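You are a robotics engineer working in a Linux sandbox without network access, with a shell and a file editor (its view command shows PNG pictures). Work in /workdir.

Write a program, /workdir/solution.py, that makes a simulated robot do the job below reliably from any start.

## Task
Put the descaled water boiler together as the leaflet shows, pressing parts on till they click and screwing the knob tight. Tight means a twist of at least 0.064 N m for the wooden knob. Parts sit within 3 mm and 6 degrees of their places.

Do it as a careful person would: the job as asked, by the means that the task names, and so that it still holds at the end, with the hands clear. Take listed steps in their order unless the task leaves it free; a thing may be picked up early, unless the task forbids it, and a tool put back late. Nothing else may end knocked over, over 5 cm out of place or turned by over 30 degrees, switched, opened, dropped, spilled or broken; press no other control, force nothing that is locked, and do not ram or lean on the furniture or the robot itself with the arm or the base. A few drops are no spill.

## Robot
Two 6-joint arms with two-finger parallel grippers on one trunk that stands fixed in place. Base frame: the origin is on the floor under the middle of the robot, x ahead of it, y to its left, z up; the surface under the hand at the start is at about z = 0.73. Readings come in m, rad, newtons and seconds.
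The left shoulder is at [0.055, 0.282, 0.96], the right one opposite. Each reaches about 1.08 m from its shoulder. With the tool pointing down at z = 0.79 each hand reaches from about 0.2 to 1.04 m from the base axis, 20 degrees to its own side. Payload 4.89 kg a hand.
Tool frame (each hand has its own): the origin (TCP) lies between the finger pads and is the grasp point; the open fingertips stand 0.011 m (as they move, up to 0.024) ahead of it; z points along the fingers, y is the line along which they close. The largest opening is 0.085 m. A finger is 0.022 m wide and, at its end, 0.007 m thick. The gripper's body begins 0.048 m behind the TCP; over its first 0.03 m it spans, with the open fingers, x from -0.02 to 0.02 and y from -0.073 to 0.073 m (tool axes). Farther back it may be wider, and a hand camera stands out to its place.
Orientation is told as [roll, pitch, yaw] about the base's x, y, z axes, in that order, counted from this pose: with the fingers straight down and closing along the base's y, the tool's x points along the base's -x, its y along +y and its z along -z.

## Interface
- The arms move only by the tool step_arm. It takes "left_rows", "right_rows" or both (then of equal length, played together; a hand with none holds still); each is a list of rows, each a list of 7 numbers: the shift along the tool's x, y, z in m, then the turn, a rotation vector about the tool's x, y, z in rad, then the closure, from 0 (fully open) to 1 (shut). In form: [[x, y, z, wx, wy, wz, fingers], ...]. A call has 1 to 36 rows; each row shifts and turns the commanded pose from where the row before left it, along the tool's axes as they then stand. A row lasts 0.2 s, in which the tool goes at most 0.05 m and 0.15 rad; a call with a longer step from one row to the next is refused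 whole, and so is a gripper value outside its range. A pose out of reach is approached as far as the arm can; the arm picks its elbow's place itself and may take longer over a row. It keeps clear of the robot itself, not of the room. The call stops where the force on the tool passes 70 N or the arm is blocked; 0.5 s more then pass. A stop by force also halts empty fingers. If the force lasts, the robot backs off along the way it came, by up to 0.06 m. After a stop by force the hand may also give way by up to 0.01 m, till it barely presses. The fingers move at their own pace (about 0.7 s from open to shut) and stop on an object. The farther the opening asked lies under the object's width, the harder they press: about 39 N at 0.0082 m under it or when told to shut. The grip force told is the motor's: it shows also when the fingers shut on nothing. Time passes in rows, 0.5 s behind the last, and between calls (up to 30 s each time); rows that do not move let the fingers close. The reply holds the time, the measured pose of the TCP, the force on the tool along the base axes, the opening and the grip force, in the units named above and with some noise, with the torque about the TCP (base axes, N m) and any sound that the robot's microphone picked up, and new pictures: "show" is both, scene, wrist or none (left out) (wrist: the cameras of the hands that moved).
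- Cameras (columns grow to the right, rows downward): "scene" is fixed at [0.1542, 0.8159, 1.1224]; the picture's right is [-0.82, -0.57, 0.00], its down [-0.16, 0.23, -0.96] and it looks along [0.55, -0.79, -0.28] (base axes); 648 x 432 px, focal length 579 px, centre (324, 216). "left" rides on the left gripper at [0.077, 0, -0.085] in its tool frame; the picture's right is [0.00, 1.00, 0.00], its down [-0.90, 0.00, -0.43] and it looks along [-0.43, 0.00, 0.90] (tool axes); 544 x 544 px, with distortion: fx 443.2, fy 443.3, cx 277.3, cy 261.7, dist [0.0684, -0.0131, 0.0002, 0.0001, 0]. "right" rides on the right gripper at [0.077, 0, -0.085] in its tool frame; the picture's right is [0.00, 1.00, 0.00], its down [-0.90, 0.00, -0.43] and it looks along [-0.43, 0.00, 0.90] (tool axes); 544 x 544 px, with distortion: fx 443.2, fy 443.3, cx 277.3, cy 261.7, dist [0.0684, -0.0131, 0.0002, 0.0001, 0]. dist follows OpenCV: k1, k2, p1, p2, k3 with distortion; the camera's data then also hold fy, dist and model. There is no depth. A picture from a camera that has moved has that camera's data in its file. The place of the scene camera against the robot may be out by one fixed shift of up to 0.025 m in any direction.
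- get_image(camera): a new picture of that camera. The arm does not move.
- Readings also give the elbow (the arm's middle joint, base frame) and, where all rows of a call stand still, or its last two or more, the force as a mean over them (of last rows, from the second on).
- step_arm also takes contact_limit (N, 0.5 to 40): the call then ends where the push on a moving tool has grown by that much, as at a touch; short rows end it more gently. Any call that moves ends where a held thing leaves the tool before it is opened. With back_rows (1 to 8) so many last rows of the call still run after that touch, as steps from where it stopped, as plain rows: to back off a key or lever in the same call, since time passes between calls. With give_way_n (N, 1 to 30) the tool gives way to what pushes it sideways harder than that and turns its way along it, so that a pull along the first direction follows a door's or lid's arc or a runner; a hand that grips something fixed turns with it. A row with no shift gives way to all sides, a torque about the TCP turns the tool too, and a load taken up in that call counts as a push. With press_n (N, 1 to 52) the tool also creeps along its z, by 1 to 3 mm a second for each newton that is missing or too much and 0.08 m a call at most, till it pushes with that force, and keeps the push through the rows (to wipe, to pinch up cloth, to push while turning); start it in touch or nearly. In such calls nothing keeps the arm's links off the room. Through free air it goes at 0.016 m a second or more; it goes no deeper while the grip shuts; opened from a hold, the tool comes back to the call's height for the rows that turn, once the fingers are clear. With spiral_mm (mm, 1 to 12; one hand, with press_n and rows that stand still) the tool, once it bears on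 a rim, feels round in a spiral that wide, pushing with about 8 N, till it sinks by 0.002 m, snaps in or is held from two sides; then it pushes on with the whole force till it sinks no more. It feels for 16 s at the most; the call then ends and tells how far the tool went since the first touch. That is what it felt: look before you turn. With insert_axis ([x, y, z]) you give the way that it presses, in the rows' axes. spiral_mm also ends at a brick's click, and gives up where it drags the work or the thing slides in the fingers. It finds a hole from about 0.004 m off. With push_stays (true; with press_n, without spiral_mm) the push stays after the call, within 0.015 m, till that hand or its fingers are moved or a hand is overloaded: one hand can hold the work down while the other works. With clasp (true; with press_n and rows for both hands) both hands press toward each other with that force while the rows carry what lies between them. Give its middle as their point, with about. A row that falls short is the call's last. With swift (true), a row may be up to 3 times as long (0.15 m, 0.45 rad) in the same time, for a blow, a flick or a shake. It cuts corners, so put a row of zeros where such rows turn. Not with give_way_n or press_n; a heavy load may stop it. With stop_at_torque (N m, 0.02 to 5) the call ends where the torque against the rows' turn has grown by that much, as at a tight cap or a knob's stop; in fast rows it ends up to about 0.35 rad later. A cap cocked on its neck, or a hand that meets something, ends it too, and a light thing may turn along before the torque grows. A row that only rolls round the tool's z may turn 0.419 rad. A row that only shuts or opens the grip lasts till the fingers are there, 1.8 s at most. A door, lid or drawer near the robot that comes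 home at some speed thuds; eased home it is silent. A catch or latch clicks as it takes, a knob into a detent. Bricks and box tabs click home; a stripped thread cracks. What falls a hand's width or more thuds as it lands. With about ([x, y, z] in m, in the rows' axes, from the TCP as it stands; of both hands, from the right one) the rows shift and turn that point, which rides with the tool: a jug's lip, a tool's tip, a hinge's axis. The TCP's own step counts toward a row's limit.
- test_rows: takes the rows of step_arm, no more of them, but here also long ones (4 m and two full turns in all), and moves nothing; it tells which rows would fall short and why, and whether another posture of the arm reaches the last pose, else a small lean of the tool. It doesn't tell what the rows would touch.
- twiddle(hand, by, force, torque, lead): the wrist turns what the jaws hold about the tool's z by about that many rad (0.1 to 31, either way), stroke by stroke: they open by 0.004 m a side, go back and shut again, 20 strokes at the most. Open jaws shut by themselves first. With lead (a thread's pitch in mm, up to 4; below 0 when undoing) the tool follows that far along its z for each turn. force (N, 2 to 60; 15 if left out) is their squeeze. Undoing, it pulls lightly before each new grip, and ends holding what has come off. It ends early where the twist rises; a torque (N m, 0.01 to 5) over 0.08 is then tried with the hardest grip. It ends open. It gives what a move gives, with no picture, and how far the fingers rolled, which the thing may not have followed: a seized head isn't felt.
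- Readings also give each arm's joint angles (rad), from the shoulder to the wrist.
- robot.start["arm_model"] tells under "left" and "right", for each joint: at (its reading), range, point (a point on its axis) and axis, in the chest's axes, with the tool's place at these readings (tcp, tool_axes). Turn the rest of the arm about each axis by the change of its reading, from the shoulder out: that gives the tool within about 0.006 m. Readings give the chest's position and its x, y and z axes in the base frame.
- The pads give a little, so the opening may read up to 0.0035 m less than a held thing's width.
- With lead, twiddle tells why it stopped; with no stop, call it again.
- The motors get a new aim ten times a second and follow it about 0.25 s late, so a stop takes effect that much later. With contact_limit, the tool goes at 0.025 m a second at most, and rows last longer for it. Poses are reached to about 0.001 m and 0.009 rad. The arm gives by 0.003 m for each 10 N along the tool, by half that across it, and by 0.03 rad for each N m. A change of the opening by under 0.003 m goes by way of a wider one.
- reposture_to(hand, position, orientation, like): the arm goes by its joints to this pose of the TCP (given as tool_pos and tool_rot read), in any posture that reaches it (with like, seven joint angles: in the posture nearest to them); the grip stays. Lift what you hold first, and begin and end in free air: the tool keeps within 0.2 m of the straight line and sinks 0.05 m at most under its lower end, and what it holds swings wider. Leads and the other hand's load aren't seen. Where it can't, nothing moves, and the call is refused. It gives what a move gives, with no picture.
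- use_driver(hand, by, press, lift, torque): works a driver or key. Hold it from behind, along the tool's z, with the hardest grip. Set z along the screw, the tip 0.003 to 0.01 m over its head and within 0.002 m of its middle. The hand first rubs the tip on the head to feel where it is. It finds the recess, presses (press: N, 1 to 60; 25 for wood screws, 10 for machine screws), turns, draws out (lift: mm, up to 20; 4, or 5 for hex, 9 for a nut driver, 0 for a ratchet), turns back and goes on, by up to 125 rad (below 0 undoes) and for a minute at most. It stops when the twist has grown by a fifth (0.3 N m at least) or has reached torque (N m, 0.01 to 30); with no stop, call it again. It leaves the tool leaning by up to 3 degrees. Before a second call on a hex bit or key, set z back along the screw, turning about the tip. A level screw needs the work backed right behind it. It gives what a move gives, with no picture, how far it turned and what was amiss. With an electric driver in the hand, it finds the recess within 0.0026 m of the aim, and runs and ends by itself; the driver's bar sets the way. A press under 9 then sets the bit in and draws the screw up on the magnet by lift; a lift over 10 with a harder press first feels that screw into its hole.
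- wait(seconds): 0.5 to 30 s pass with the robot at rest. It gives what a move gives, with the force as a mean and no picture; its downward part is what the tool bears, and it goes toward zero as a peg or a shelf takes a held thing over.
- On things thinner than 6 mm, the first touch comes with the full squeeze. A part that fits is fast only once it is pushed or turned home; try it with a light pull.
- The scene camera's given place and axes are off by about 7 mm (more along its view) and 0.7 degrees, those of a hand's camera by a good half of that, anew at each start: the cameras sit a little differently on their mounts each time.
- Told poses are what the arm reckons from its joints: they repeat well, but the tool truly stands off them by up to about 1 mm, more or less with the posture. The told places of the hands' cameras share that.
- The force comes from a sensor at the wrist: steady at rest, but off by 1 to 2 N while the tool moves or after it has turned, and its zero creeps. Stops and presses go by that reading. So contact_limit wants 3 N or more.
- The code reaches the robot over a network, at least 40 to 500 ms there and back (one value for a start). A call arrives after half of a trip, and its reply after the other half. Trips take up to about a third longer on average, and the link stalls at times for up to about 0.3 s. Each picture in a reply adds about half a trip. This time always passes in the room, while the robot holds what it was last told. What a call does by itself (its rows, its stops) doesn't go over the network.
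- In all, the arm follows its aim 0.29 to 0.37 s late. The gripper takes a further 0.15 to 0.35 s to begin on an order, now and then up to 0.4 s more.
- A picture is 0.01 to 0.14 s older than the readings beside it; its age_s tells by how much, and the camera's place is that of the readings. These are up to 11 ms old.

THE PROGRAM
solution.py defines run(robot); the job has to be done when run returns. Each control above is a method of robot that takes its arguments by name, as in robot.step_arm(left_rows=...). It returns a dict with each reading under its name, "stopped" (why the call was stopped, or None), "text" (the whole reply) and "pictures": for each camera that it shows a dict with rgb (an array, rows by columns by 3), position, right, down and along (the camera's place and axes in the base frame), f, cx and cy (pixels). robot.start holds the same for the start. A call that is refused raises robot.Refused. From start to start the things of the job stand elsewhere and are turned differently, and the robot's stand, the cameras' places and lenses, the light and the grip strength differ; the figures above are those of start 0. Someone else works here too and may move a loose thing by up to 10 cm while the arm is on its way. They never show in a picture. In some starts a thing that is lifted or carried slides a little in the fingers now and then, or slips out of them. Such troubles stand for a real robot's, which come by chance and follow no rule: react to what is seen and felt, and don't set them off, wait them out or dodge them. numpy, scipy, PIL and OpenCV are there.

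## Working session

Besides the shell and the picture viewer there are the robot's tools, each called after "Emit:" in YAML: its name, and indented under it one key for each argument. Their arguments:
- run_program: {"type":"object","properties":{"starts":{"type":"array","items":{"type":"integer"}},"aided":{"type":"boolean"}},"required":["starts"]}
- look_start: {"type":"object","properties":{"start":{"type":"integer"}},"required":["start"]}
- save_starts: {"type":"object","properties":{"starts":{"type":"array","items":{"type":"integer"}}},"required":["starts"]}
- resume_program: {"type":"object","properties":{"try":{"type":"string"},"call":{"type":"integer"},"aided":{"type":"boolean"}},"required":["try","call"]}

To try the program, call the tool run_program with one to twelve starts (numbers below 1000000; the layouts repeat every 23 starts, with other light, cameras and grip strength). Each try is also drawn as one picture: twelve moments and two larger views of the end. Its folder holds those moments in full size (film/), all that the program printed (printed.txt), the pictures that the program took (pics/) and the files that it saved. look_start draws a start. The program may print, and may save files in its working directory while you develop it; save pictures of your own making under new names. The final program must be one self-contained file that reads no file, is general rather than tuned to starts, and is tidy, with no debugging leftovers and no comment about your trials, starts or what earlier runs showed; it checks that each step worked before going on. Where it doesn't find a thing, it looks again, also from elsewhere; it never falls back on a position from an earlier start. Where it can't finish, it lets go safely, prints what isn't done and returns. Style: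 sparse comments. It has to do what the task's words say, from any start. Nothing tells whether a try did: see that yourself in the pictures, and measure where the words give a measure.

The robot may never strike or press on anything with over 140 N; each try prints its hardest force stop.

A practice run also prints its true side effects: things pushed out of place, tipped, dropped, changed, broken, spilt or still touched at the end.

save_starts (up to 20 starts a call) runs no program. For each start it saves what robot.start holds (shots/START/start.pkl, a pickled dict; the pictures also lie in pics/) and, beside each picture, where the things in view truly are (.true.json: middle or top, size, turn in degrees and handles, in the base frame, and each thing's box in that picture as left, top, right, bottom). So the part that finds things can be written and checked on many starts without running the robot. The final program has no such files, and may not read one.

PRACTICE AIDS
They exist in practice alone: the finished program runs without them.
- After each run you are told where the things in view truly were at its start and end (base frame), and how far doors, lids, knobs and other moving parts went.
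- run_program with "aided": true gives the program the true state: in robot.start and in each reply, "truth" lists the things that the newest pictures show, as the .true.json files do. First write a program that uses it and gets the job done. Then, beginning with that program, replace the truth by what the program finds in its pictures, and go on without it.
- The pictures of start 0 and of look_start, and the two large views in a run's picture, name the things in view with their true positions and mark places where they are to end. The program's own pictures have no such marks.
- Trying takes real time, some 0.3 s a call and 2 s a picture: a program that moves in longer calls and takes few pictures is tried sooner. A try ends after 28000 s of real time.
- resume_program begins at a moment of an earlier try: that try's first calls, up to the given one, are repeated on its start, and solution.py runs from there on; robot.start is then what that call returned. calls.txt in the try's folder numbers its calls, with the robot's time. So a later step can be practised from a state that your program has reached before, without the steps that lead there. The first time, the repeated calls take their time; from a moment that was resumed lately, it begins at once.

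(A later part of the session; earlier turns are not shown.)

```bash
cd /workdir && cat src/f_hand.py src/g_room.py src/h_grip.py
```

```text
# ---------------------------------------------------------------- arms

class Arm:
    """Closed-form kinematics in the elbow-up posture; the left arm is the right one mirrored."""

    def __init__(self, start, side):
        model = start["arm_model"][side]
        joints = [0, 1, 3, 4, 5, 6]
        point, axis = np.array(model["point"])[joints], np.array(model["axis"])[joints]
        self.flip = np.array([1.0, -1.0 if side == "left" else 1.0, 1.0])
        self.base = point[0] + start["chest position"]
        self.upper, self.fore = (norm(np.cross(point[i + 1] - point[i], axis[1])) for i in (1, 2))
        self.aside = abs((point[4] - point[0]) @ axis[1])
        self.wrist = abs((point[5] - point[3]) @ axis[4])
        self.tool = abs((model["tcp"] - point[4]) @ axis[5])
        self.low, self.high = np.array(model["range"])[joints].T + [[0.12], [-0.12]]
        self.low[[2, 3, 4]] = 0.4, 0.0, 0.45
        self.high[[3, 4]] = 3.8, 2.7

    def joints(self, T):
        p, x, z = (T[..., :3, 3] - self.base) * self.flip, T[..., :3, 0] * self.flip, T[..., :3, 2] * self.flip
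        w = p - self.tool * z
        q1 = np.arctan2(w[..., 1], w[..., 0]) - np.arcsin(np.minimum(self.aside / norm(w[..., :2]), 1))
        ahead = np.stack([np.cos(q1), np.sin(q1), 0 * q1], -1)
        side = np.cross(Z, ahead)
        link = unit(np.cross(z, side))
        w = w - self.wrist * link
        r, h = (w * ahead).sum(-1), w[..., 2]
        q3 = np.arccos(np.clip((r * r + h * h - self.upper ** 2 - self.fore ** 2) / (2 * self.upper * self.fore), -1, 1))
        q2 = np.arctan2(r, h) - np.arctan2(self.fore * np.sin(q3), self.upper + self.fore * np.cos(q3))
        q4 = q2 + q3 + np.arctan2(link[..., 2], (link * ahead).sum(-1))
        q5 = np.arccos(np.clip((z * side).sum(-1), -1, 1))
        q6 = np.arctan2((np.cross(x, link) * z).sum(-1), -(link * x).sum(-1))
        return np.stack([q1, q2, q3, q4, q5, q6], -1)

    def reaches(self, T):
        q = self.joints(T)
        return ((q > self.low) & (q < self.high)).all(-1)

    def chain(self, q):
        """Elbow, forearm's end, the two wrist joints and the tool's pose."""
        ahead = level(q[0])
        side = np.cross(Z, ahead)
        pitch = q[3] - q[1] - q[2]
        link = ahead * np.cos(pitch) + Z * np.sin(pitch)
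        z = side * np.cos(q[4]) + np.cross(side, link) * np.sin(q[4])
        x = rot(z * q[5]) @ -link
        steps = [self.upper * (ahead * np.sin(q[1]) + Z * np.cos(q[1])),
                 self.fore * (ahead * np.sin(q[1] + q[2]) + Z * np.cos(q[1] + q[2])),
                 self.aside * side, self.wrist * link, self.tool * z]
        pts = self.base + np.cumsum(steps, 0) * self.flip
        x, z = x * self.flip, z * self.flip
        return pts[:4], pose(pts[4], np.column_stack([x, np.cross(z, x), z]))


class Load:
    """A part in a hand: its pose in the tool's frame, and where it was taken from."""

    def __init__(self, kind, held, width, origin):
        self.kind, self.held, self.width, self.origin = kind, held, width, origin


class Hand:
    def __init__(self, robot, side):
        self.robot, self.side = robot, side
        self.arm = Arm(robot.start, side)
        self.home = pose((0.4, 0.54 if side == "left" else -0.54, 1.08), DOWN)
        self.mount = Mount()
        self.sounds, self.load = "", None
        self.read(robot.start)
        self.aim, self.opening = self.T, WIDE
        self.camera = inv(self.T) @ View(robot.start["pictures"][side], self.mount).told

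    def read(self, reply):
        R = Rotation.from_euler("xyz", reply[self.side + "_tool_rot"]).as_matrix() @ DOWN
        self.T = pose(reply[self.side + "_tool_pos"], R)
        self.force = np.array(reply[self.side + "_wrist_force"])
        self.torque = np.array(reply[self.side + "_ft_torque"])
        self.gap = reply[self.side + "_finger_gap"]
        self.stopped = reply["stopped"] or ""
        self.sounds += str(reply.get("heard") or "")
        self.reply = reply  #DEV

    def rows(self, targets, step=0.048, turn=0.145):
        closure = np.clip(1 - self.opening / WIDE, 0, 1)
        rows, T = [], self.aim
        for target in targets:
            d, w = target[:3, 3] - T[:3, 3], rotvec(inv(T) @ target)
            n = int(np.ceil(max(norm(d) / step, norm(w) / turn, 1)))
            rows += [[*(d @ T[:3, :3] @ rot(w * i / n) / n), *(w / n), closure] for i in range(n)]
            T = target
        return np.array(rows).tolist()

    def arrive(self, target):
        """Keeps track of the commanded pose, round which the measured one scatters."""
        if self.stopped:
            way = unit(target[:3, 3] - self.aim[:3, 3])
            target = shifted(target, way * (way @ (self.T - target)[:3, 3]))
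        off, twist = (self.T - target)[:3, 3], rotvec(inv(target) @ self.T)
        share = 0.4 if norm(off) < 2 * MM and norm(twist) < 0.015 else 1
        self.aim = shifted(target, share * off) @ pose(R=rot(share * twist))

    def move(self, *targets, step=0.048, turn=0.145, **options):
        """Gives why the move was stopped, if it was."""
        rows = self.rows(targets, step, turn)
        for i in range(0, len(rows), 36):
            self.read(self.robot.step_arm(**{self.side + "_rows": rows[i:i + 36]}, **options))
            if self.stopped:
                break
        log_move(self, targets[-1], rows, options)  #DEV
        self.arrive(targets[-1])
        if "press_n" in options:
            self.aim = self.T if self.stopped else shifted(self.T, -0.4 * MM * options["press_n"] * Z)
        if self.load and ("left the tool" in self.stopped or self.gap < 0.3 * self.load.width):
            name, self.load = self.load.kind.name, None
            raise Trouble(f"the {name} slipped out of the fingers")
        return self.stopped

    def fingers(self, opening):
        self.opening = min(opening, WIDE)
        self.move(self.aim)

    def bulk(self):
        gaps = sorted((round(self.gap, 3), round(self.opening or self.gap, 3)))
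        load = [apply(self.load.held, self.load.kind.shape.corners)] if self.load else []
        return np.vstack([*gripper_points(*gaps), *load])

    def carried(self):
        return [(self.load.kind.shape, self.T @ self.load.held)] if self.load else []

    def look(self, picture=None):
        view = View(picture or self.robot.get_image(camera=self.side)["pictures"][self.side], self.mount)
        view.tool, view.gap, view.told = self.T, self.gap, self.T @ self.camera
        view.between_fingers(self.T, self.gap)
        view.screens += self.carried()
        return view


# ---------------------------------------------------------------- free room

@functools.lru_cache
def gripper_points(width, opening):
    """The fingertips as they close from opening to width, and the rest of the gripper, in the tool's frame."""
    inner, outer, tip = width / MM / 2, opening / MM / 2, finger_tip(width) / MM
    outline = [(s * x, tip - back) for s in (-1, 1) for x, back in ((7, 0), (9.9, 1.1), (11, 4), (11, 38))]
    tips = [np.array([(x, s * y, z) for x, z in outline for y in (inner, outer + 6.8)]) for s in (-1, 1)]
    fingers = finger_blocks(opening)
    return skin(tips + fingers[1::3], 3), skin(palm_blocks() + fingers[2::3], 11)


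def arm_points(arm, T):
    """The undersides of the forearm and the wrist."""
    joints = arm.chain(arm.joints(T))[0]
    centres = np.vstack([joints[1:]] + [dotted(a, b, 0.05)[0] for a, b in zip(joints, joints[1:])])
    under = np.vstack([ring(0, r, z, 0.03)[0] for r, z in ((0.025, -0.06), (0.06, -0.03))])
    return (centres[:, None] + under).reshape(-1, 3)


def arm_balls(arm, T):
    """Centres and radii of balls that cover the arm and its gripper."""
    joints = np.vstack([arm.base, arm.chain(arm.joints(T))[0], apply(T, -0.15 * Z)])
    links = np.vstack([joints] + [dotted(a, b, 0.05)[0] for a, b in zip(joints, joints[1:])])
    hand = apply(T, [(0, 0, -0.1), (0.07, 0, -0.1), (-0.02, 0, -0.1), *box([0], (-0.035, 0.035), (-0.07, -0.01))])
    return np.vstack([links, hand]), np.repeat([0.062, 0.042], [len(links), len(hand)])


def clearance(a, b):
    return (norm(a[0][:, None] - b[0]) - a[1][:, None] - b[1]).min()


class Ground:
    """How high things stand on the table, on a grid of 1 mm. Unmodelled things stand beyond x = far."""

    CORNER = np.array([0.0, -0.95])

    def __init__(self, things, far):
        self.far = far
        heights = np.zeros((1400, 1900), np.uint8)
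        pieces = [apply(T, piece) for shape, T in things for piece in shape.pieces]
        for piece in sorted(pieces, key=lambda p: p[:, 2].max()):
            top = int(np.clip(np.ceil((piece[:, 2].max() - TABLE) / MM - 0.3), 0, 255))
            cv2.fillConvexPoly(heights, cv2.convexHull(np.int32((piece[:, :2] - self.CORNER)[:, ::-1] / MM + 0.5)), top)
        self.near, self.wide = (cv2.dilate(heights, cv2.getStructuringElement(cv2.MORPH_ELLIPSE, (n, n))) for n in (5, 17))

    def height(self, pts, grid):
        cells = np.clip(np.rint((pts[..., :2] - self.CORNER) / MM).astype(int), 0, np.array(grid.shape) - 1)
        return TABLE + grid[cells[..., 0], cells[..., 1]] * MM

    def room(self, pts, grid=None):
        return (pts[..., 2] - self.height(pts, self.wide if grid is None else grid)).min(-1)

    def intrusion(self, pts):
        """How deep the points dip into the space where the unmodelled things may be."""
        beyond = pts[pts[:, 0] > self.far]
        return (TABLE + np.minimum(1.7 * (beyond[:, 0] - self.far), 0.28) - beyond[:, 2]).max(initial=0)

    def open_spots(self, area):
        """The roomiest flat spot in each third of the area."""
        pts = box(*(np.arange(area[:, i].min(), area[:, i].max(), 5 * MM) for i in (0, 1)), [0])
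        pts[:, 2] = self.height(pts, self.near)
        flat = cv2.distanceTransform(np.uint8(self.wide == self.near), cv2.DIST_L2, 5)
        free = cv2.distanceTransform(np.uint8(self.near < 10), cv2.DIST_L2, 5)
        low = cv2.distanceTransform(np.uint8(self.near < 50), cv2.DIST_L2, 5)
        room = self.height(pts, np.minimum(np.minimum(2.5 * flat, free), 0.7 * low)) - TABLE
        room = np.minimum(np.minimum(room, -2 * outside(area, pts)), 0.08) - 0.1 * pts[:, 0]
        third = np.digitize(pts[:, 1], np.percentile(pts[:, 1], (33, 67)))
        return [pts[np.where(third == i, room, -1).argmax()] for i in range(3)]

    def path(self, arm, start, goal, pts, margin=0.02):
        """Poses along the joints' straight way, raised over whatever is in between."""
        a, b = arm.joints(start), arm.joints(goal)
        rough = [arm.chain(q)[1] for q in np.linspace(a, b, 9)]
        steps = [inv(p) @ q for p, q in zip(rough, rough[1:])]
        n = 8 * max(max(norm(s[:3, 3]) / 0.042, norm(rotvec(s)) / 0.14) for s in steps)
        poses = [arm.chain(q)[1] for q in np.linspace(a, b, int(n) + 2)]
        clouds = [np.vstack([apply(T, pts), arm_points(arm, T)]) for T in poses]
        depth = np.array([self.intrusion(c) for c in clouds])
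        lifts = np.maximum([margin - self.room(c) for c in clouds], depth - np.linspace(depth[0], depth[-1], len(depth)))
        if norm((goal - start)[:2, 3]) > 0.1:
            lifts = np.maximum(lifts, [TABLE + 0.155 - c[:, 2].min() for c in clouds])
        z = np.array([T[2, 3] for T in poses]) + ndimage.maximum_filter1d(np.maximum(lifts, 0), 3)
        z = np.minimum(np.maximum.accumulate(z), np.maximum.accumulate(z[::-1])[::-1])
        return [shifted(T, (h - T[2, 3]) * Z) for T, h in zip(poses, z)] + [goal]


# ---------------------------------------------------------------- choosing grips

PLAY = 9 * MM


@functools.cache
def holds(side, tilt, flip):
    """Tool poses in the part's frame, those whose pads bear best first, each with its cost."""
    R = rot(Y * tilt * DEG) @ DOWN @ rot(Z * np.pi * flip)
    tips = box(np.arange(-20, 21), [0], np.arange(-8, 20, 0.5)) * MM
    q = side.patch @ R - tips[:, None]
    inside = np.minimum(11 * MM - abs(q[..., 0]), 13 * MM - abs(q[..., 2] + 13 * MM))
    bearing = np.clip(inside / (2 * MM) + 0.25, 0, 1).mean(1)
    costs = side.cost + 2.5 * (1 - bearing) + 20 * abs(tips[:, 0]) + 10 * tips[:, 2]
    order = [i for i in np.argsort(costs) if bearing[i] > 0.25]
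    return side.T[:3, :3] @ R, apply(side.T, (tips[order] - finger_tip(side.width) * Z) @ R.T), costs[order]


class Grip:
    def __init__(self, cost, part, hold, width):
        self.cost, self.part, self.hold, self.width = cost, part, hold, width
        self.tool = part @ hold
        self.tips, self.rest = gripper_points(width, width + PLAY)

    def clear_of(self, ground, tool):
        return ground.room(apply(tool, self.tips), ground.near) > 0.8 * MM and ground.room(apply(tool, self.rest)) > 4 * MM


def depth_along(kind, down):
    return (kind.shape.corners @ down).max()


def grips(kind, T, ground, down, depth, lean):
    """Ways to take the part and set it down with its side down lowest, the gripper reaching depth that way at most."""
    found = []
    spins = kind.spins[:12] if kind.round and abs(down[2]) > 0.99 else kind.spins
    if kind.round and abs(T[2, 2]) < 0.9:
        T = T @ pose(R=rot(Z * heading(T[2, :2])))
    for spin, side, tilt, flip in itertools.product(spins, kind.sides, range(-180, 180, 15), (0, 1)):
        part = T @ spin
        R, places, costs = holds(side, tilt, flip)
        now, then = -part[2, :3] @ R, down @ R
        if now[2] < np.cos(63 * DEG) or then[2] < np.cos(lean + DEG) or max(abs(now[1]), abs(then[1])) > 0.45:
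            continue
        pts = np.vstack(gripper_points(side.width, side.width + PLAY))
        allowed = np.ones(len(places), bool)
        for d, limit in ((-part[2, :3], depth_along(kind, -part[2, :3]) - MM), (down, depth)):
            allowed &= places @ d + (pts @ (d @ R)).max() < limit
        awkward = 0.6 * (np.arccos(min(now[2], 1)) ** 3 + np.arccos(min(then[2], 1)) ** 3) + 4 * (now[1] ** 2 + then[1] ** 2)
        apart = pts[(abs(pts[:, 1]) > side.width / 2 + 2 * MM) | (pts[:, 2] < -0.03)]
        apart = np.vstack([apart - now * up for up in np.arange(0, 0.031, 0.003)])
        for i in np.flatnonzero(allowed)[:120:4]:
            grip = Grip(costs[i] + awkward, part, pose(places[i], R), side.width)
            if grip.clear_of(ground, grip.tool) and not kind.shape.meets(apply(grip.hold, apart)):
                grip.cost += 0.4 * (ground.room(apply(grip.tool, grip.tips)) < 0)
                found.append(grip)
                break
    return sorted(found, key=lambda g: g.cost)


def strain(arm, tool, ground):
    """How unhandy this tool pose is for the arm; infinite where it cannot be had."""
    if not arm.reaches(np.array([tool, shifted(tool, max(TABLE + 0.24 - tool[2, 3], 0.05) * Z)])).all():
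        return np.inf
    q, links = arm.joints(tool), arm_points(arm, tool)
    if ground.room(links) < 0.01:
        return np.inf
    cloud = np.vstack([links, apply(tool, gripper_points(0.02, 0.03)[1])])
    return (12 * ground.intrusion(cloud) + 0.01 * q[5] ** 4 + 0.3 * (q[4] - np.pi / 2) ** 2 + 0.6 * max(1.5 - q[2], 0) ** 2
            + 0.5 * max(-tool[2, 0], 0))


def stop_short(kind, tool, width):
    """How far above its seat the part has to stay for the opening gripper, given in the body's frame, to keep clear."""
    pts = apply(tool, np.vstack(gripper_points(width, width + PLAY)))
    tops = 0.141 * (norm(pts[:, :2]) < 0.06 if kind is HANDLE else norm(pts[:, :2]) > 0.047)
    if kind is LENS:
        tops[outside(apply(COVER.seat, COVER.shape.corners), pts) < 4 * MM] = 0.152
    return max((tops - pts[:, 2]).max(), -0.01)


class Plan:
    """Which hand takes a part how, and where to: its seat, or a handier place on the table."""

    def __init__(self, cost=np.inf, hand=None, grip=None, goal=None, direct=True):
        self.cost, self.hand, self.grip, self.goal, self.direct = cost, hand, grip, goal, direct


def takes(hands, options, ground):
    found = [(grip.cost + strain(hand.arm, grip.tool, ground), hand, grip) for grip in options[:60] for hand in hands]
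    return sorted((take for take in found if take[0] < np.inf), key=lambda take: take[0])


def direct_plan(kind, T, hands, ground, body):
    plan = Plan()
    for cost, hand, grip in takes(hands, grips(kind, T, ground, -Z, -kind.floor, kind.lean), ground):
        for spin in kind.spins[::2 if kind.round else 1] if cost < plan.cost else ():
            tool = kind.seat @ spin @ grip.hold
            blind = BODY.hides(apply(kind.seat, [1.2 * kind.entry * Z]), (tool @ hand.camera)[:3, 3] + kind.entry * Z)[0]
            total = cost + strain(hand.arm, body @ tool, ground) + 0.3 * (blind and kind is not HANDLE)
            if total < plan.cost and stop_short(kind, tool, grip.width) < kind.slack:
                plan = Plan(total, hand, grip, kind.seat @ spin)
    return plan


def detour_plan(kind, T, hands, ground, body, spots):
    plan = Plan()
    for rank, down in enumerate(kind.rests[:2]):
        options = takes(hands, grips(kind, T, ground, down, depth_along(kind, down) + kind.drop, 60 * DEG), ground)[:30]
        upright = kind.round and abs(down[2]) > 0.99
        for spot in spots:
            onward = None
            for yaw in np.arange(12) * np.pi / 6:
                there = resting(kind, down, yaw, spot, spot[2])
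                puts = [(cost + strain(hand.arm, there @ grip.hold, ground), hand, grip) for cost, hand, grip in options
                        if cost < plan.cost and grip.clear_of(ground, shifted(there @ grip.hold, (kind.drop + MM) * Z))]
                cost, hand, grip = min(puts, key=lambda put: put[0], default=(np.inf, None, None))
                if cost < plan.cost:
                    if onward is None or not upright:
                        onward = min(direct_plan(kind, there, hands, ground, body).cost, 8 + 2 * rank)
                    if cost + onward + 1 < plan.cost:
                        plan = Plan(cost + onward + 1, hand, grip, there, False)
    return plan
```

```bash
cd /workdir && cat src/c_parts.py src/d_view.py; cat tools/L.py tools/ed.py; cat lg
```

```text
def body_shape():
    blocks = [box((54, 81.8), (-10.7, 10.7), (104.5, 122)), box((61, 81.8), (-10.7, 10.7), (9, 30))]
    lines = [rectangle((67.55, 76.45), (-6.4, 6.4), z) for z in (30, 122)]
    lines.append([(-49, 21.5, 139.2), (-79.2, 0, 139.2), (-49, -21.5, 139.2)])
    for s in (-1, 1):
        blocks.append(box((-47.8, -34.1), (13.9 * s, 22.5 * s), (58, 107.8)))
        lines += [[(x, 13.9 * s, 60), (x, 13.9 * s, 106)] for x in (-41.3, -37.3)]
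    return Shape(blocks, [(0, WALL)], lines, [(0, 61.2, 22.5), (30, 2.6, 35.2)], [RIM],
                 [[(-78, 0, 138.5), (-52, 19, 138.5), (-52, -19, 138.5), (-56, 0, 105)]], gap=1.5)


def filter_shape():
    plate = [(x, s * y, z) for x in (-1.75, 1.75) for s in (-1, 1) for y, z in ((18, 65.6), (18, 2.2), (15.8, 0))]
    mesh = [[(x, y, z) for y, z, _ in rectangle((-14.1, 14.1), (6.6, 46.9), 0)] for x in (-1.75, 1.75)]
    return Shape([plate, box((1.75, 20), (-7, 7), (49.7, 62))], lines=mesh)


def handle_shape():
    sides = [[(61, 122.2), (61, 140), (119.2, 140), (119.2, 122.2)],
             [(119.2, 140), (127.1, 140), (134.9, 132.5), (138.8, 117.5), (119.2, 110)],
             [(138.8, 117.5), (119.2, 110), (135.8, 54.5), (118.4, 62)],
             [(135.8, 54.5), (118.4, 62), (116.9, 30.2), (105.5, 44.7)],
             [(116.9, 30.2), (105.5, 44.7), (66.7, 30.2), (66.7, 44.7)]]
    pegs = [box((68.1, 75.9), (-5.8, 5.8), zs) for zs in ((107.6, 122.2), (13.2, 30.2))]
    return Shape([slab(s, 12) for s in sides] + pegs, lines=[rectangle((93.7, 116.3), (-6.3, 6.3), 140)],
                 rings=[(75.7, 4, 140)], gap=1.5)


def turned_shape(profile, rings, gap=1.2):
    return Shape(lathes=[(0, [(0, 0), *profile, (0, profile[-1][1])])], rings=[(0, r, z) for r, z in rings],
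                 gap=gap, smooth=True)


def board_shape(holders, **marks):
    return Shape([box((-135, 135), (-145, 145), (0, 8)), *holders], gap=3, **marks)


def finger_tip(gap):
    """How far the fingertips stand ahead of the TCP at this opening."""
    return np.sqrt(0.05715 ** 2 - (gap / 2 - 0.0049) ** 2) - 0.0326


def pad_shape(gap):
    z, lines, plain = finger_tip(gap) / MM + 0.15, [], []
    for s in (-1, 1):
        inner, seam, outer = (s * (gap / MM / 2 + d) for d in (-0.05, 1.5, 6.55))
        lines += [[(11, seam, z - 4), (11, seam, z - 37.4), (11, outer, z - 37.4), (11, outer, z - 4)],
                  [(7, inner, z), (-7, inner, z)], [(-11, inner, z - 4), (-11, inner, z - 37.4)],
                  [(9.6, inner, z - 1.4), (9.6, outer, z - 1.4)]]
        plain.append(box((-11, 11), (inner, outer), (z - 37.4, z - 4)))
    return Shape(lines=lines, plain=plain, gap=0.9)


def finger_blocks(gap):
    y, z = gap / MM / 2, finger_tip(gap) / MM
    link = [(x, v, w) for half, v, w in ((14, y + 1, z - 36), (14, y + 33, z - 41), (20, 8, -70), (14, 64 + y / 4, -72))
            for x in (-half, half)]
    finger = [box((-11, 11), (y, y + 6.8), (z - 38, z)), box((-8, 8), (y + 6, y + 13), (z - 38, z - 6.5)), np.array(link)]
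    return finger + [block * (1, -1, 1) for block in finger]


def palm_blocks():
    barrel = np.vstack([ring(0, 40, z, 10)[0] for z in (-102, -200)])
    camera = slab([(63, -95), (89, -84), (99, -105), (75, -116), (30, -135)], 16)
    return [box((-20, 20), (-38, 38), (-102, -48)), box((-20, 20), (-75, 75), (-93, -70)),
            box((-56, -30), (-20, 20), (-120, -83)), barrel, camera]


class Side:
    """A place to grip a part: its middle, the closing line, the width, and the half sizes of the bearing patch."""

    def __init__(self, middle, across, width, half, up=Z, cost=0):
        self.T, self.width, self.cost = pose(np.array(middle) * MM, frame(up, across)), width * MM, cost
        xs, zs = (np.linspace(-h, h, min(2 * int(h) + 1, 15)) for h in half)
        self.patch = box(xs, [0], zs) * MM


class Kind:
    """A part, in mm and degrees.

    seat: its place in the body's frame; it meets that place entry higher up, coming in from aside.
    spins: how many turns about its z look alike; rests: the sides it can lie on, handiest first.
    floor, lean: the lowest level of the fingers and the greatest lean of the tool while it goes on.
    press: where the fingertips press it home; slack: how high over its seat it may be let go.
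    drop: how far the fingers may reach under it when it is laid down.
    tint: log(red / green), log(blue / green), their leeway, and whether it is lighter or darker than its ground.
    """

    def __init__(self, name, shape, seat, entry, spins, rests, sides, floor, lean, tint, press, slack=0, aside=0, drop=-1):
        self.name, self.shape, self.seat = name, shape, pose(np.array(seat) * MM)
        self.spins = [pose(R=rot(Z * 2 * np.pi * i / spins)) for i in range(spins)]
        self.round = spins > 2
        self.rests, self.sides, self.tint = unit(rests), sides, tint
        self.entry, self.aside, self.floor, self.lean = entry * MM, aside * MM, floor * MM, lean * DEG
        self.press, self.slack, self.drop = np.array(press) * MM, slack * MM, drop * MM
        self.size = np.median(np.ptp(shape.corners, axis=0))


WALL = [(0, 12), (63.6, 12), (63.6, 22.5), (61.1, 22.5), (54.5, 127), (53, 128.9), (51.5, 128), (59, 24), (0, 24)]
RIM = (51.4, 138.1, 2.3)
BODY = body_shape()
ROUND = Shape(lathes=[(0, WALL)], rings=[(0, 61.2, 22.5)], hoops=[RIM], gap=1.5)
BULK = Shape(lathes=[(0, [(0, 0), (64, 0), (64, 23), (61, 23), (58, 70), (55, 141), (0, 141)])],
             plain=[block / MM for block in BODY.blocks])
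LID_BOARD = board_shape([box((-96, -44), (-9, 9), (8, 28))], lines=[rectangle((-88.6, -51.4), (-2.4, 2.4), 28)])
HANDLE_BOARD = board_shape([box((-83, -57), (-88, -52), (8, 16)), box((39, 61), (-81, -59), (8, 16))],
                           lines=[rectangle((-76.3, -63.7), (-81.3, -58.7), 16)])
PEG = np.array([-70, -89, 8]) * MM

FILTER = Kind("scale filter", filter_shape(), seat=(-39.3, 0, 62), entry=46, spins=1,
              rests=[(0.93, 0, -0.36), -X, (0.52, 0.85, 0), (0.52, -0.85, 0)],
              sides=[Side((0, 0, 55), Y, 36, (0, 10)), Side((13, 0, 56), Y, 14, (6, 5), cost=0.3),
                     Side((0, 0, 32.8), Z, 65.6, (15, 0), X, 0.5)],
              floor=44, lean=50, tint=(-0.45, 0.38, 0.25, 0), press=(5.3, 0, 65.6), slack=38, drop=6)
TUBE = Kind("steam tube", turned_shape([(6.8, 0), (6.8, 103)], [(6.8, 0), (6.8, 103), (4.2, 103)]),
            seat=(30, 0, 23), entry=13, spins=24, rests=[-Z, X], sides=[Side((0, 0, 94), Y, 13.6, (0, 8))],
            floor=84, lean=5, tint=(0, -0.08, 0.16, 1), press=(0, 0, 103))
HANDLE = Kind("handle", handle_shape(), seat=(0, 0, 0), entry=18, aside=28, spins=1, rests=[Y, -Y],
              sides=[Side((127.8, 0, 82), X, 19.5, (11, 11), (0.03, 0, 1))],
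              floor=40, lean=50, tint=(-0.03, 0, 0.25, -1), press=(72, 0, 140))
COVER = Kind("switch cover", Shape([box((-13.2, 13.2), (-8.4, 8.4), (9, 19)), box((-10.9, 10.9), (-5.8, 5.8), (0, 9))]),
             seat=(105, 0, 131), entry=9, spins=2, rests=[-Z, Y, X, Z],
             sides=[Side((0, 0, 14), Y, 16.8, (12, 4)), Side((0, 0, 14), X, 26.4, (7, 4), cost=0.2)],
             floor=7, lean=60, tint=(-0.03, 0, 0.16, 1), press=(0, 0, 19), slack=3.5)
LENS = Kind("lamp lens", turned_shape([(3, 0), (3.5, 1), (3.5, 8), (6.8, 8), (6.8, 18.2), (5, 19.2), (2.5, 20)],
                                      [(3, 0), (6.8, 8)], 1),
            seat=(75.7, 0, 132), entry=8, spins=24, rests=[-Z, X, Z], sides=[Side((0, 0, 13.2), Y, 14, (0, 4))],
            floor=6, lean=60, tint=(0.8, -0.95, 0.45, 0), press=(0, 0, 20), slack=3.5)
LID = Kind("lid", turned_shape([(47, 0), (47, 7), (53.7, 7), (53.7, 11.2), (35, 17), (13.9, 18), (13.9, 28), (2.5, 28),
                                (2.5, 36.6)], [(47, 0), (53.7, 7), (53.7, 11.2), (13.9, 18), (13.9, 28), (2.5, 36.6)]),
           seat=(0, 0, 133), entry=7, spins=24, rests=[-Z], sides=[Side((0, 0, 23), Y, 27.8, (0, 4))],
           floor=19, lean=5, tint=(-0.03, 0, 0.25, -1), press=(0, 0, 36.6))
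KNOB = Kind("knob", turned_shape([(9.8, 0), (10, 2), (14.8, 10), (14.8, 21.5), (14.2, 22.6)], [(2.9, 0), (14.2, 22.6)]),
            seat=(0, 0, 161), entry=9, spins=24, rests=[-Z, X, Z], sides=[Side((0, 0, 15.7), Y, 29.6, (0, 5))],
            floor=8, lean=5, tint=(0.34, -0.52, 0.16, 0), press=(0, 0, 22.6))
KINDS = [FILTER, TUBE, HANDLE, COVER, LENS, LID, KNOB]


# ---------------------------------------------------------------- pictures

def sample(image, uv):
    flat = np.ascontiguousarray(uv, np.float32).reshape(-1, 2)
    padded = np.vstack([flat, np.zeros((-len(flat) % 512 or 512, 2), np.float32)]).reshape(-1, 512, 2)
    out = cv2.remap(image, padded, None, cv2.INTER_LINEAR, borderMode=cv2.BORDER_REPLICATE)
    return out.reshape((-1,) + image.shape[2:])[:len(flat)].reshape(uv.shape[:-1] + image.shape[2:])


class Mount:
    """How a camera truly sits against its told place."""

    def __init__(self):
        self.offset = np.eye(4)


class View:
    def __init__(self, picture, mount):
        u, _, v = np.linalg.svd(np.column_stack([picture["right"], picture["down"], picture["along"]]))
        self.told = pose(picture["position"], u @ v)
        self.picture, self.mount = picture, mount
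        self.focal = np.array([picture["f"], picture.get("fy", picture["f"])], float)
        self.centre = np.array([picture["cx"], picture["cy"]], float)
        self.dist = np.array(picture.get("dist", np.zeros(5)), float)
        self.rgb = np.asarray(picture["rgb"], np.uint8)
        self.size = np.array(self.rgb.shape[1::-1])
        self.free = np.ones(self.rgb.shape[:2], np.uint8)
        self.screens = []
        self._slopes, self._ridges = None, {}

    def between_fingers(self, tool, gap):
        fingers = Shape(plain=finger_blocks(gap))
        self.screens = [(fingers, tool)]
        self.free = 1 - cv2.dilate(self.silhouette(fingers, tool), np.ones((9, 9), np.uint8))

    @property
    def T(self):
        return self.told @ self.mount.offset

    @property
    def eye(self):
        return self.T[:3, 3]

    @property
    def slopes(self):
        if self._slopes is None:
            log = np.log(cv2.GaussianBlur(self.rgb.astype(np.float32), (0, 0), 0.7) + 25)
            self._slopes = [cv2.Sobel(log, cv2.CV_32F, dx, 1 - dx, scale=1 / 8) for dx in (1, 0)]
        return self._slopes

    def pixels(self, q):
        x, y = (q[..., i] / np.maximum(q[..., 2], 0.01) for i in (0, 1))
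        k1, k2, p1, p2, k3 = self.dist
        r2 = np.minimum(x * x + y * y, 1.5)
        k = 1 + r2 * (k1 + r2 * (k2 + r2 * k3))
        return np.stack([x * k + 2 * p1 * x * y + p2 * (r2 + 2 * x * x),
                         y * k + 2 * p2 * x * y + p1 * (r2 + 2 * y * y)], -1) * self.focal + self.centre

    def project(self, pts):
        return self.pixels(apply(inv(self.T), pts))

    def rays(self, uv):
        K = np.array([[self.focal[0], 0, self.centre[0]], [0, self.focal[1], self.centre[1]], [0, 0, 1]])
        xy = cv2.undistortPoints(np.asarray(uv, float).reshape(-1, 1, 2), K, self.dist)[:, 0]
        return unit(np.column_stack([xy, np.ones(len(xy))]) @ self.T[:3, :3].T)

    def on_level(self, uv, z):
        rays = self.rays(uv)
        return self.eye + rays * ((z - self.eye[2]) / np.minimum(rays[:, 2:], -1e-3))

    def shows(self, uv, margin=4):
        return ((uv > margin) & (uv < self.size - 1 - margin)).all(-1)

    def silhouette(self, shape, T):
        mask = np.zeros(self.rgb.shape[:2], np.uint8)
        for piece in shape.pieces:
            uv = np.clip(self.project(apply(T, piece)), -4000, 4000)
            cv2.fillConvexPoly(mask, cv2.convexHull(np.int32(uv * 8)), 1, shift=3)
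        return mask

    def edges_of(self, shape, T, others=()):
        """The visible edge points of a placed shape: in its frame, in pixels, and their pixel normals."""
        pts, tans = shape.outline(apply(inv(T), self.eye))
        world = apply(T, pts)
        uv = self.project(world)
        seen = self.shows(uv)
        for other, place in (*self.screens, *others):
            if other is not shape:
                seen &= ~other.hides(apply(inv(place), world), apply(inv(place), self.eye))
        pts, uv = pts[seen], uv[seen]
        along = unit(self.project(apply(T, pts + 0.1 * MM * tans[seen])) - uv)
        return pts, uv, np.column_stack([-along[:, 1], along[:, 0]])

    def contrast(self, uv, normals):
        gx, gy = (sample(g, uv) for g in self.slopes)
        nx, ny = normals[..., :1], normals[..., 1:]
        return np.maximum(norm(gx * nx + gy * ny) - 0.5 * norm(gy * nx - gx * ny), 0)

    def find_edges(self, uv, normals, reach):
        """Offset along each normal to the likeliest edge in the picture, and how clear it is."""
        steps = np.arange(-np.ceil(reach) - 1, np.ceil(reach) + 1.1)
        along = np.column_stack([normals[:, 1], -normals[:, 0]])[:, None]
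        line = uv[:, None] + steps[:, None] * normals[:, None]
        c = sum(self.contrast(line + s * along, normals[:, None]) for s in (-1, 0, 1)) / 3
        before, mid, after = c[:, :-2], c[:, 1:-1], c[:, 2:]
        clear = mid ** 2 / (mid ** 2 + 0.03 ** 2)
        merit = clear * mid ** 0.3 * np.exp(-(steps[1:-1] / reach) ** 2) * (mid >= before) * (mid > after)
        at = np.arange(len(uv)), merit.argmax(1)
        bend = np.minimum(before[at] - 2 * mid[at] + after[at], -1e-9)
        fine = np.clip(0.5 * (before[at] - after[at]) / bend, -0.5, 0.5)
        return steps[1:-1][at[1]] + fine, clear[at] * (merit[at] > 0)

    def ridges(self, slack):
        """For eight directions, how clear an edge runs within slack pixels of each pixel."""
        if not self._ridges:
            (gx, gy), maps = self.slopes, []
            for a in np.arange(8) * np.pi / 8:
                nx, ny = np.float32(level(a)[:2])
                c = np.maximum(norm(gx * nx + gy * ny) - 0.5 * norm(gy * nx - gx * ny), 0)
                before, after = (np.roll(c, (round(s * ny), round(s * nx)), (0, 1)) for s in (-1, 1))
                maps.append(np.uint8(np.minimum(1000 * c, 255) * (c >= before) * (c >= after)))
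            self._ridges[0] = np.array(maps)
        if slack not in self._ridges:
            disc = cv2.getStructuringElement(cv2.MORPH_ELLIPSE, (2 * slack + 1,) * 2)
            clear = np.uint8(255 - 255 / (1 + (np.arange(256) / (20 + 8 * slack)) ** 2))
            maps = np.array([cv2.GaussianBlur(clear[cv2.dilate(m, disc)], (0, 0), 0.5 * slack) for m in self._ridges[0]])
            maps[:, [0, -1]] = maps[:, :, [0, -1]] = 60
            self._ridges[slack] = maps
        return self._ridges[slack]
import glob,pickle,json,os,sys,time
for f in sorted(glob.glob('/workdir/src/*.py')): exec(compile(open(f).read(),f,'exec'))
from mont import mont
from u import bright
np.set_printoptions(precision=4,suppress=True,linewidth=200)
def rundir(n,s=None): return sorted(glob.glob(f'/workdir/runs/{int(n):03d}_start{"*" if s is None else s}'))[0]
def load(d,stored=True):
    M={'left':Mount(),'right':Mount()}; V=[]
    for f in sorted(glob.glob(d+'/v*.pkl')):
        p=pickle.load(open(f,'rb')); pic=dict(p['pic']); pic['rgb']=cv2.imdecode(pic['rgb'],1)
        v=View(pic,M[p['side']]); v.tool,v.gap,v.told=p['tool'],p['gap'],p['tool']@p['camera']; v.side=p['side']; v.truth={t['name']:t for t in p['truth'] or []}; v.name=int(f[-7:-4])
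        if 'between_fingers' in dir(v): v.between_fingers(p['tool'],p['gap'])
        if stored: M[p['side']].offset=p['offset']
        V.append(v)
    return V
def truth(s):
    out={}
    for k in range(s%23,40,23):
      for f in glob.glob(f'/workdir/shots/{s if s<40 else k}/pics/*.true.json'):
        d=json.load(open(f))
        for t in (d if isinstance(d,list) else d['things']): out.setdefault(t['name'],t)
    return out
def overlay(v,shape,T,size=300,g=0.6,pad=12,dots=True):
    pts,uv,n=v.edges_of(shape,T)
    if len(uv)==0: return np.zeros((size,size,3),np.uint8)
    c=(uv.min(0)+uv.max(0))/2; r=(uv.max(0)-uv.min(0)).max()/2+pad; s=size/2/r
    M=np.array([[s,0,size/2-s*c[0]],[0,s,size/2-s*c[1]]])
    im=cv2.warpAffine(bright(v.rgb[...,::-1],g),M,(size,size),flags=cv2.INTER_CUBIC)
    if dots:
        for p in uv: cv2.circle(im,tuple(np.int32((M@[*p,1])*16)),10,(0,255,0),-1,cv2.LINE_AA,4)
    cv2.putText(im,str(getattr(v,'name','')),(3,14),0,0.5,(0,255,255),1)
    return im
def show(T): return f"{T[:3,3]} {Rotation.from_matrix(T[:3,:3]).as_euler('xyz',degrees=True).round(1)}"
def oldviews(run):
    from u import pics
    M={'left':Mount(),'right':Mount()}
    M['left'].offset=nudge(np.array([-0.1,-4.15,6.05,0.33,-0.31,-0.35])); M['right'].offset=nudge(np.array([-3.03,-2.55,2.56,-0.04,-0.06,-0.04]))
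    out={}
    for f in pics(run):
        n,c=os.path.basename(f)[:-4].split('_')
        if c in M:
            j=json.load(open(f[:-4]+'.json')); j['rgb']=cv2.imread(f)[...,::-1]
            out[int(n)]=View(j,M[c]); out[int(n)].name=n
    return out
NM=dict(zip(KINDS,['scale filter','steam tube','water boiler handle','switch cover','lamp lens','water boiler lid','wooden knob']))
def sub(f,a,b,n=1):
    f='/workdir/src/'+f+'.py'; s=open(f).read(); assert s.count(a)>=1,(f,a); open(f,'w').write(s.replace(a,b,n))
def fn(f,name,new):
    """replace a function or method whole"""
    import ast
    f='/workdir/src/'+f+'.py'; s=open(f).read(); L=s.split('\n')
    ns=[n for n in ast.walk(ast.parse(s)) if isinstance(n,(ast.FunctionDef,ast.ClassDef)) and n.name==name and n.col_offset<=4]
    assert len(ns)==1,(name,len(ns)); n=ns[0]
    a=min([n.lineno]+[d.lineno for d in n.decorator_list])
    new=new.strip('\n').split('\n') if new.strip() else []
    open(f,'w').write('\n'.join(L[:a-1]+new+L[n.end_lineno+(0 if new else 1 if n.col_offset else 2):]))
#!/bin/bash
# lg RUN START [from to] : overview, or everything between two times
f=$(printf "/workdir/runs/%03d_start%s/log.txt" $1 $2)
if [ -z "$3" ]; then grep -v "  mv\| spot " $f | cut -c1-${W:-170}; else awk -v a=$3 -v b=$4 '$1>=a && $1<=b' $f | grep -v " spot " | cut -c1-${W:-150}; fi
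```

```bash
cd /workdir && ls runs | tr '\n' ' '; nproc; grep -h "close" runs/01[5-9]*/log.txt runs/020*/log.txt -H | sed 's/runs.//; s/.log.txt//' | awk '{print}' | grep -v "tilt 0.0/0\.0\|tilt 90.0/90" | sed 's/\[(/(/' | cut -c1-220 | head -60
```

```text
003_start0 004_start0 005_start0 006_start1 006_start2 006_start3 006_start4 006_start5 006_start6 007_start0 008_start0 009_start1 010_start1 011_start0 011_start1 011_start3 012_start1 012_start3 013_start1 013_start3 014_start1 014_start14 014_start7 014_start9 015_start14 016_start14 017_start14 018_start1 019_start1 020_start23 020_start25 020_start27 020_start28 020_start29 020_start31 020_start32 020_start33 2
020_start25:142 close scale filter 29 (0.42, 0.4), (0.42, 0.3), (0.41, 0.4), (0.3, 0.0)] 1 [0.6535 0.4979 0.7331] [135.8  68.8  -0. ] TRUTH [-1.8  1.6 -0.5] tilt 68.8/78
020_start25:154 close scale filter 31 (0.44, 0.4), (0.41, 0.3), (0.28, 0.0), (0.26, 0.4)] 1 [0.6536 0.4982 0.7336] [135.9  68.8  -0. ] TRUTH [-1.7  1.8 -0.1] tilt 68.8/78
020_start25:165 close scale filter 33 (0.68, 0.2), (0.6, 0.3), (0.48, 0.4), (0.46, 0.4)] 1 [0.6553 0.4965 0.7391] [135.6  77.4  -1.3] TRUTH [0.2 0.5 0.3] tilt 77.4/78
020_start25:213 close steam tube 39 (0.76, 1.0), (0.72, 1.0), (0.32, -0.0), (0.31, 0.0)] 1 [0.63   0.2785 0.7383] -0.0 TRUTH [0.  0.5 0.8] tilt 0.0/0
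020_start25:323 close switch cover 50 (0.58, 1.0), (0.55, 1.0), (0.29, -0.0), (0.28, -1.0)] 1 [ 0.7766 -0.1091  0.7376] 48.4 TRUTH [-0.4 -0.1  0.1] tilt 0.0/0
020_start25:370 close lamp lens 56 (0.72, 1.0), (0.4, -1.0), (0.37, 1.0), (0.36, -1.0)] 1 [ 0.7983 -0.2708  0.737 ] [ 106.2    3.2 -106.2] TRUTH [ 0.1 -0.3 -1. ] tilt 3.2/0
020_start25:422 close lid 62 (0.76, 1.0), (0.7, 1.0)] 1 [0.7941 0.4531 0.7378] 0.0 TRUTH [-0.9  0.1  0.1] tilt 0.0/0
020_start25:458 close knob 67 (0.73, 1.0), (0.7, 1.0), (0.34, -0.0), (0.33, -1.0)] 1 [0.6908 0.3414 0.7375] -0.0 TRUTH [-0.2  0.4 -0.2] tilt 0.0/0
020_start27:148 close scale filter 29 (0.71, 0.5), (0.45, 0.4), (0.34, 0.3), (0.31, 0.4)] 1 [0.7557 0.4719 0.7318] [-107.6   61.1   -0.6] TRUTH [0.6 0.4 0.7] tilt 61.1/61
020_start27:197 close steam tube 35 (0.82, 1.0), (0.76, 1.0), (0.3, -0.0), (0.27, 0.0)] 1 [0.6019 0.1915 0.7384] 0.1 TRUTH [-0.1 -0.5  0.9] tilt 0.0/0
020_start27:312 close switch cover 46 (0.5, 1.0), (0.49, 1.0), (0.33, 0.0), (0.31, -1.0)] 1 [ 0.5997 -0.2833  0.7374] 65.7 TRUTH [-0.3 -0.3 -0.1] tilt 0.0/0
020_start27:358 close lamp lens 52 (0.55, 0.0), (0.49, 0.0), (0.42, -0.0), (0.37, -0.0)] 1 [ 0.707  -0.0261  0.7358] [-98.5  90.   -0. ] TRUTH [ 0.5 -0.  -1.2] tilt 90.0/91
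020_start27:392 close lamp lens 56 (0.66, 1.0), (0.62, 1.0), (0.51, -1.0), (0.45, -1.0)] 1 [ 0.5464 -0.1936  0.737 ] 0.0 TRUTH [ 0.4 -0.6 -1. ] tilt 0.0/0
020_start27:439 close lid 62 (0.75, 1.0), (0.7, 1.0)] 1 [0.7956 0.2291 0.7377] 0.0 TRUTH [-0.4  0.1 -0. ] tilt 0.0/0
020_start27:475 close knob 67 (0.75, 1.0), (0.72, 1.0), (0.37, -0.0), (0.34, -0.0)] 1 [0.5659 0.3343 0.7378] -0.0 TRUTH [-0.1 -0.7  0.1] tilt 0.0/0
020_start28:289 close scale filter 85 (0.53, 0.3), (0.31, 0.4), (0.29, 0.4), (0.28, 0.0)] 1 [0.6073 0.3573 0.7356] [174.5  72.8  10.9] TRUTH [ 0.3  0.8 -0.2] tilt 72.8/73
020_start28:353 close steam tube 91 (0.89, 1.0), (0.83, 1.0), (0.31, 0.0), (0.26, -0.0)] 1 [0.5665 0.1059 0.7385] 0.0 TRUTH [ 0.5 -0.1  1. ] tilt 0.0/0
020_start28:505 close switch cover 108 (0.51, 1.0), (0.47, 1.0), (0.34, 0.0), (0.32, -1.0)] 1 [ 0.6303 -0.3822  0.7376] 14.7 TRUTH [ 0.3 -1.2  0.1] tilt 0.0/0
020_start28:558 close lamp lens 114 (0.8, 1.0), (0.75, 1.0), (0.36, -1.0), (0.35, -1.0)] 1 [ 0.6304 -0.4662  0.7376] -0.0 TRUTH [ 0.4 -0.2 -0.4] tilt 0.0/0
020_start28:599 close lid 119 (0.81, 1.0), (0.75, 1.0)] 1 [0.6598 0.1438 0.7385] -0.0 TRUTH [-0.2 -0.2  0.8] tilt 0.0/0
020_start28:643 close knob 124 (0.75, 1.0), (0.72, 1.0), (0.36, 0.0), (0.34, -0.0)] 1 [0.5256 0.1465 0.738 ] 0.0 TRUTH [-0.4  0.5  0.3] tilt 0.0/0
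020_start32:98 close scale filter 26 (0.7, 0.4), (0.64, 0.4), (0.52, 0.4), (0.49, 0.4)] 1 [0.5599 0.2034 0.7393] [11.4 68.8 -0. ] TRUTH [0.1 0.1 0.6] tilt 68.8/69
020_start32:143 close steam tube 32 (0.66, 1.0), (0.6, 1.0), (0.27, 0.0), (0.21, 0.0)] 1 [0.4761 0.2504 0.7383] -0.0 TRUTH [ 0.1 -0.6  0.8] tilt 0.0/0
020_start32:426 close lamp lens 73 (0.78, 1.0), (0.72, 1.0), (0.41, -1.0), (0.39, -0.0)] 1 [ 0.6409 -0.146   0.7381] 0.0 TRUTH [ 0.9 -0.   0.1] tilt 0.0/0
020_start32:473 close lid 79 (0.73, 1.0), (0.67, 1.0)] 1 [0.5654 0.4203 0.7376] 0.1 TRUTH [ 0.4  0.3 -0.1] tilt 0.0/0
020_start32:509 close knob 84 (0.71, 1.0), (0.66, 1.0), (0.31, -1.0), (0.28, -0.0)] 1 [0.5331 0.2709 0.7377] -0.0 TRUTH [ 0.1 -0.1 -0. ] tilt 0.0/0
```

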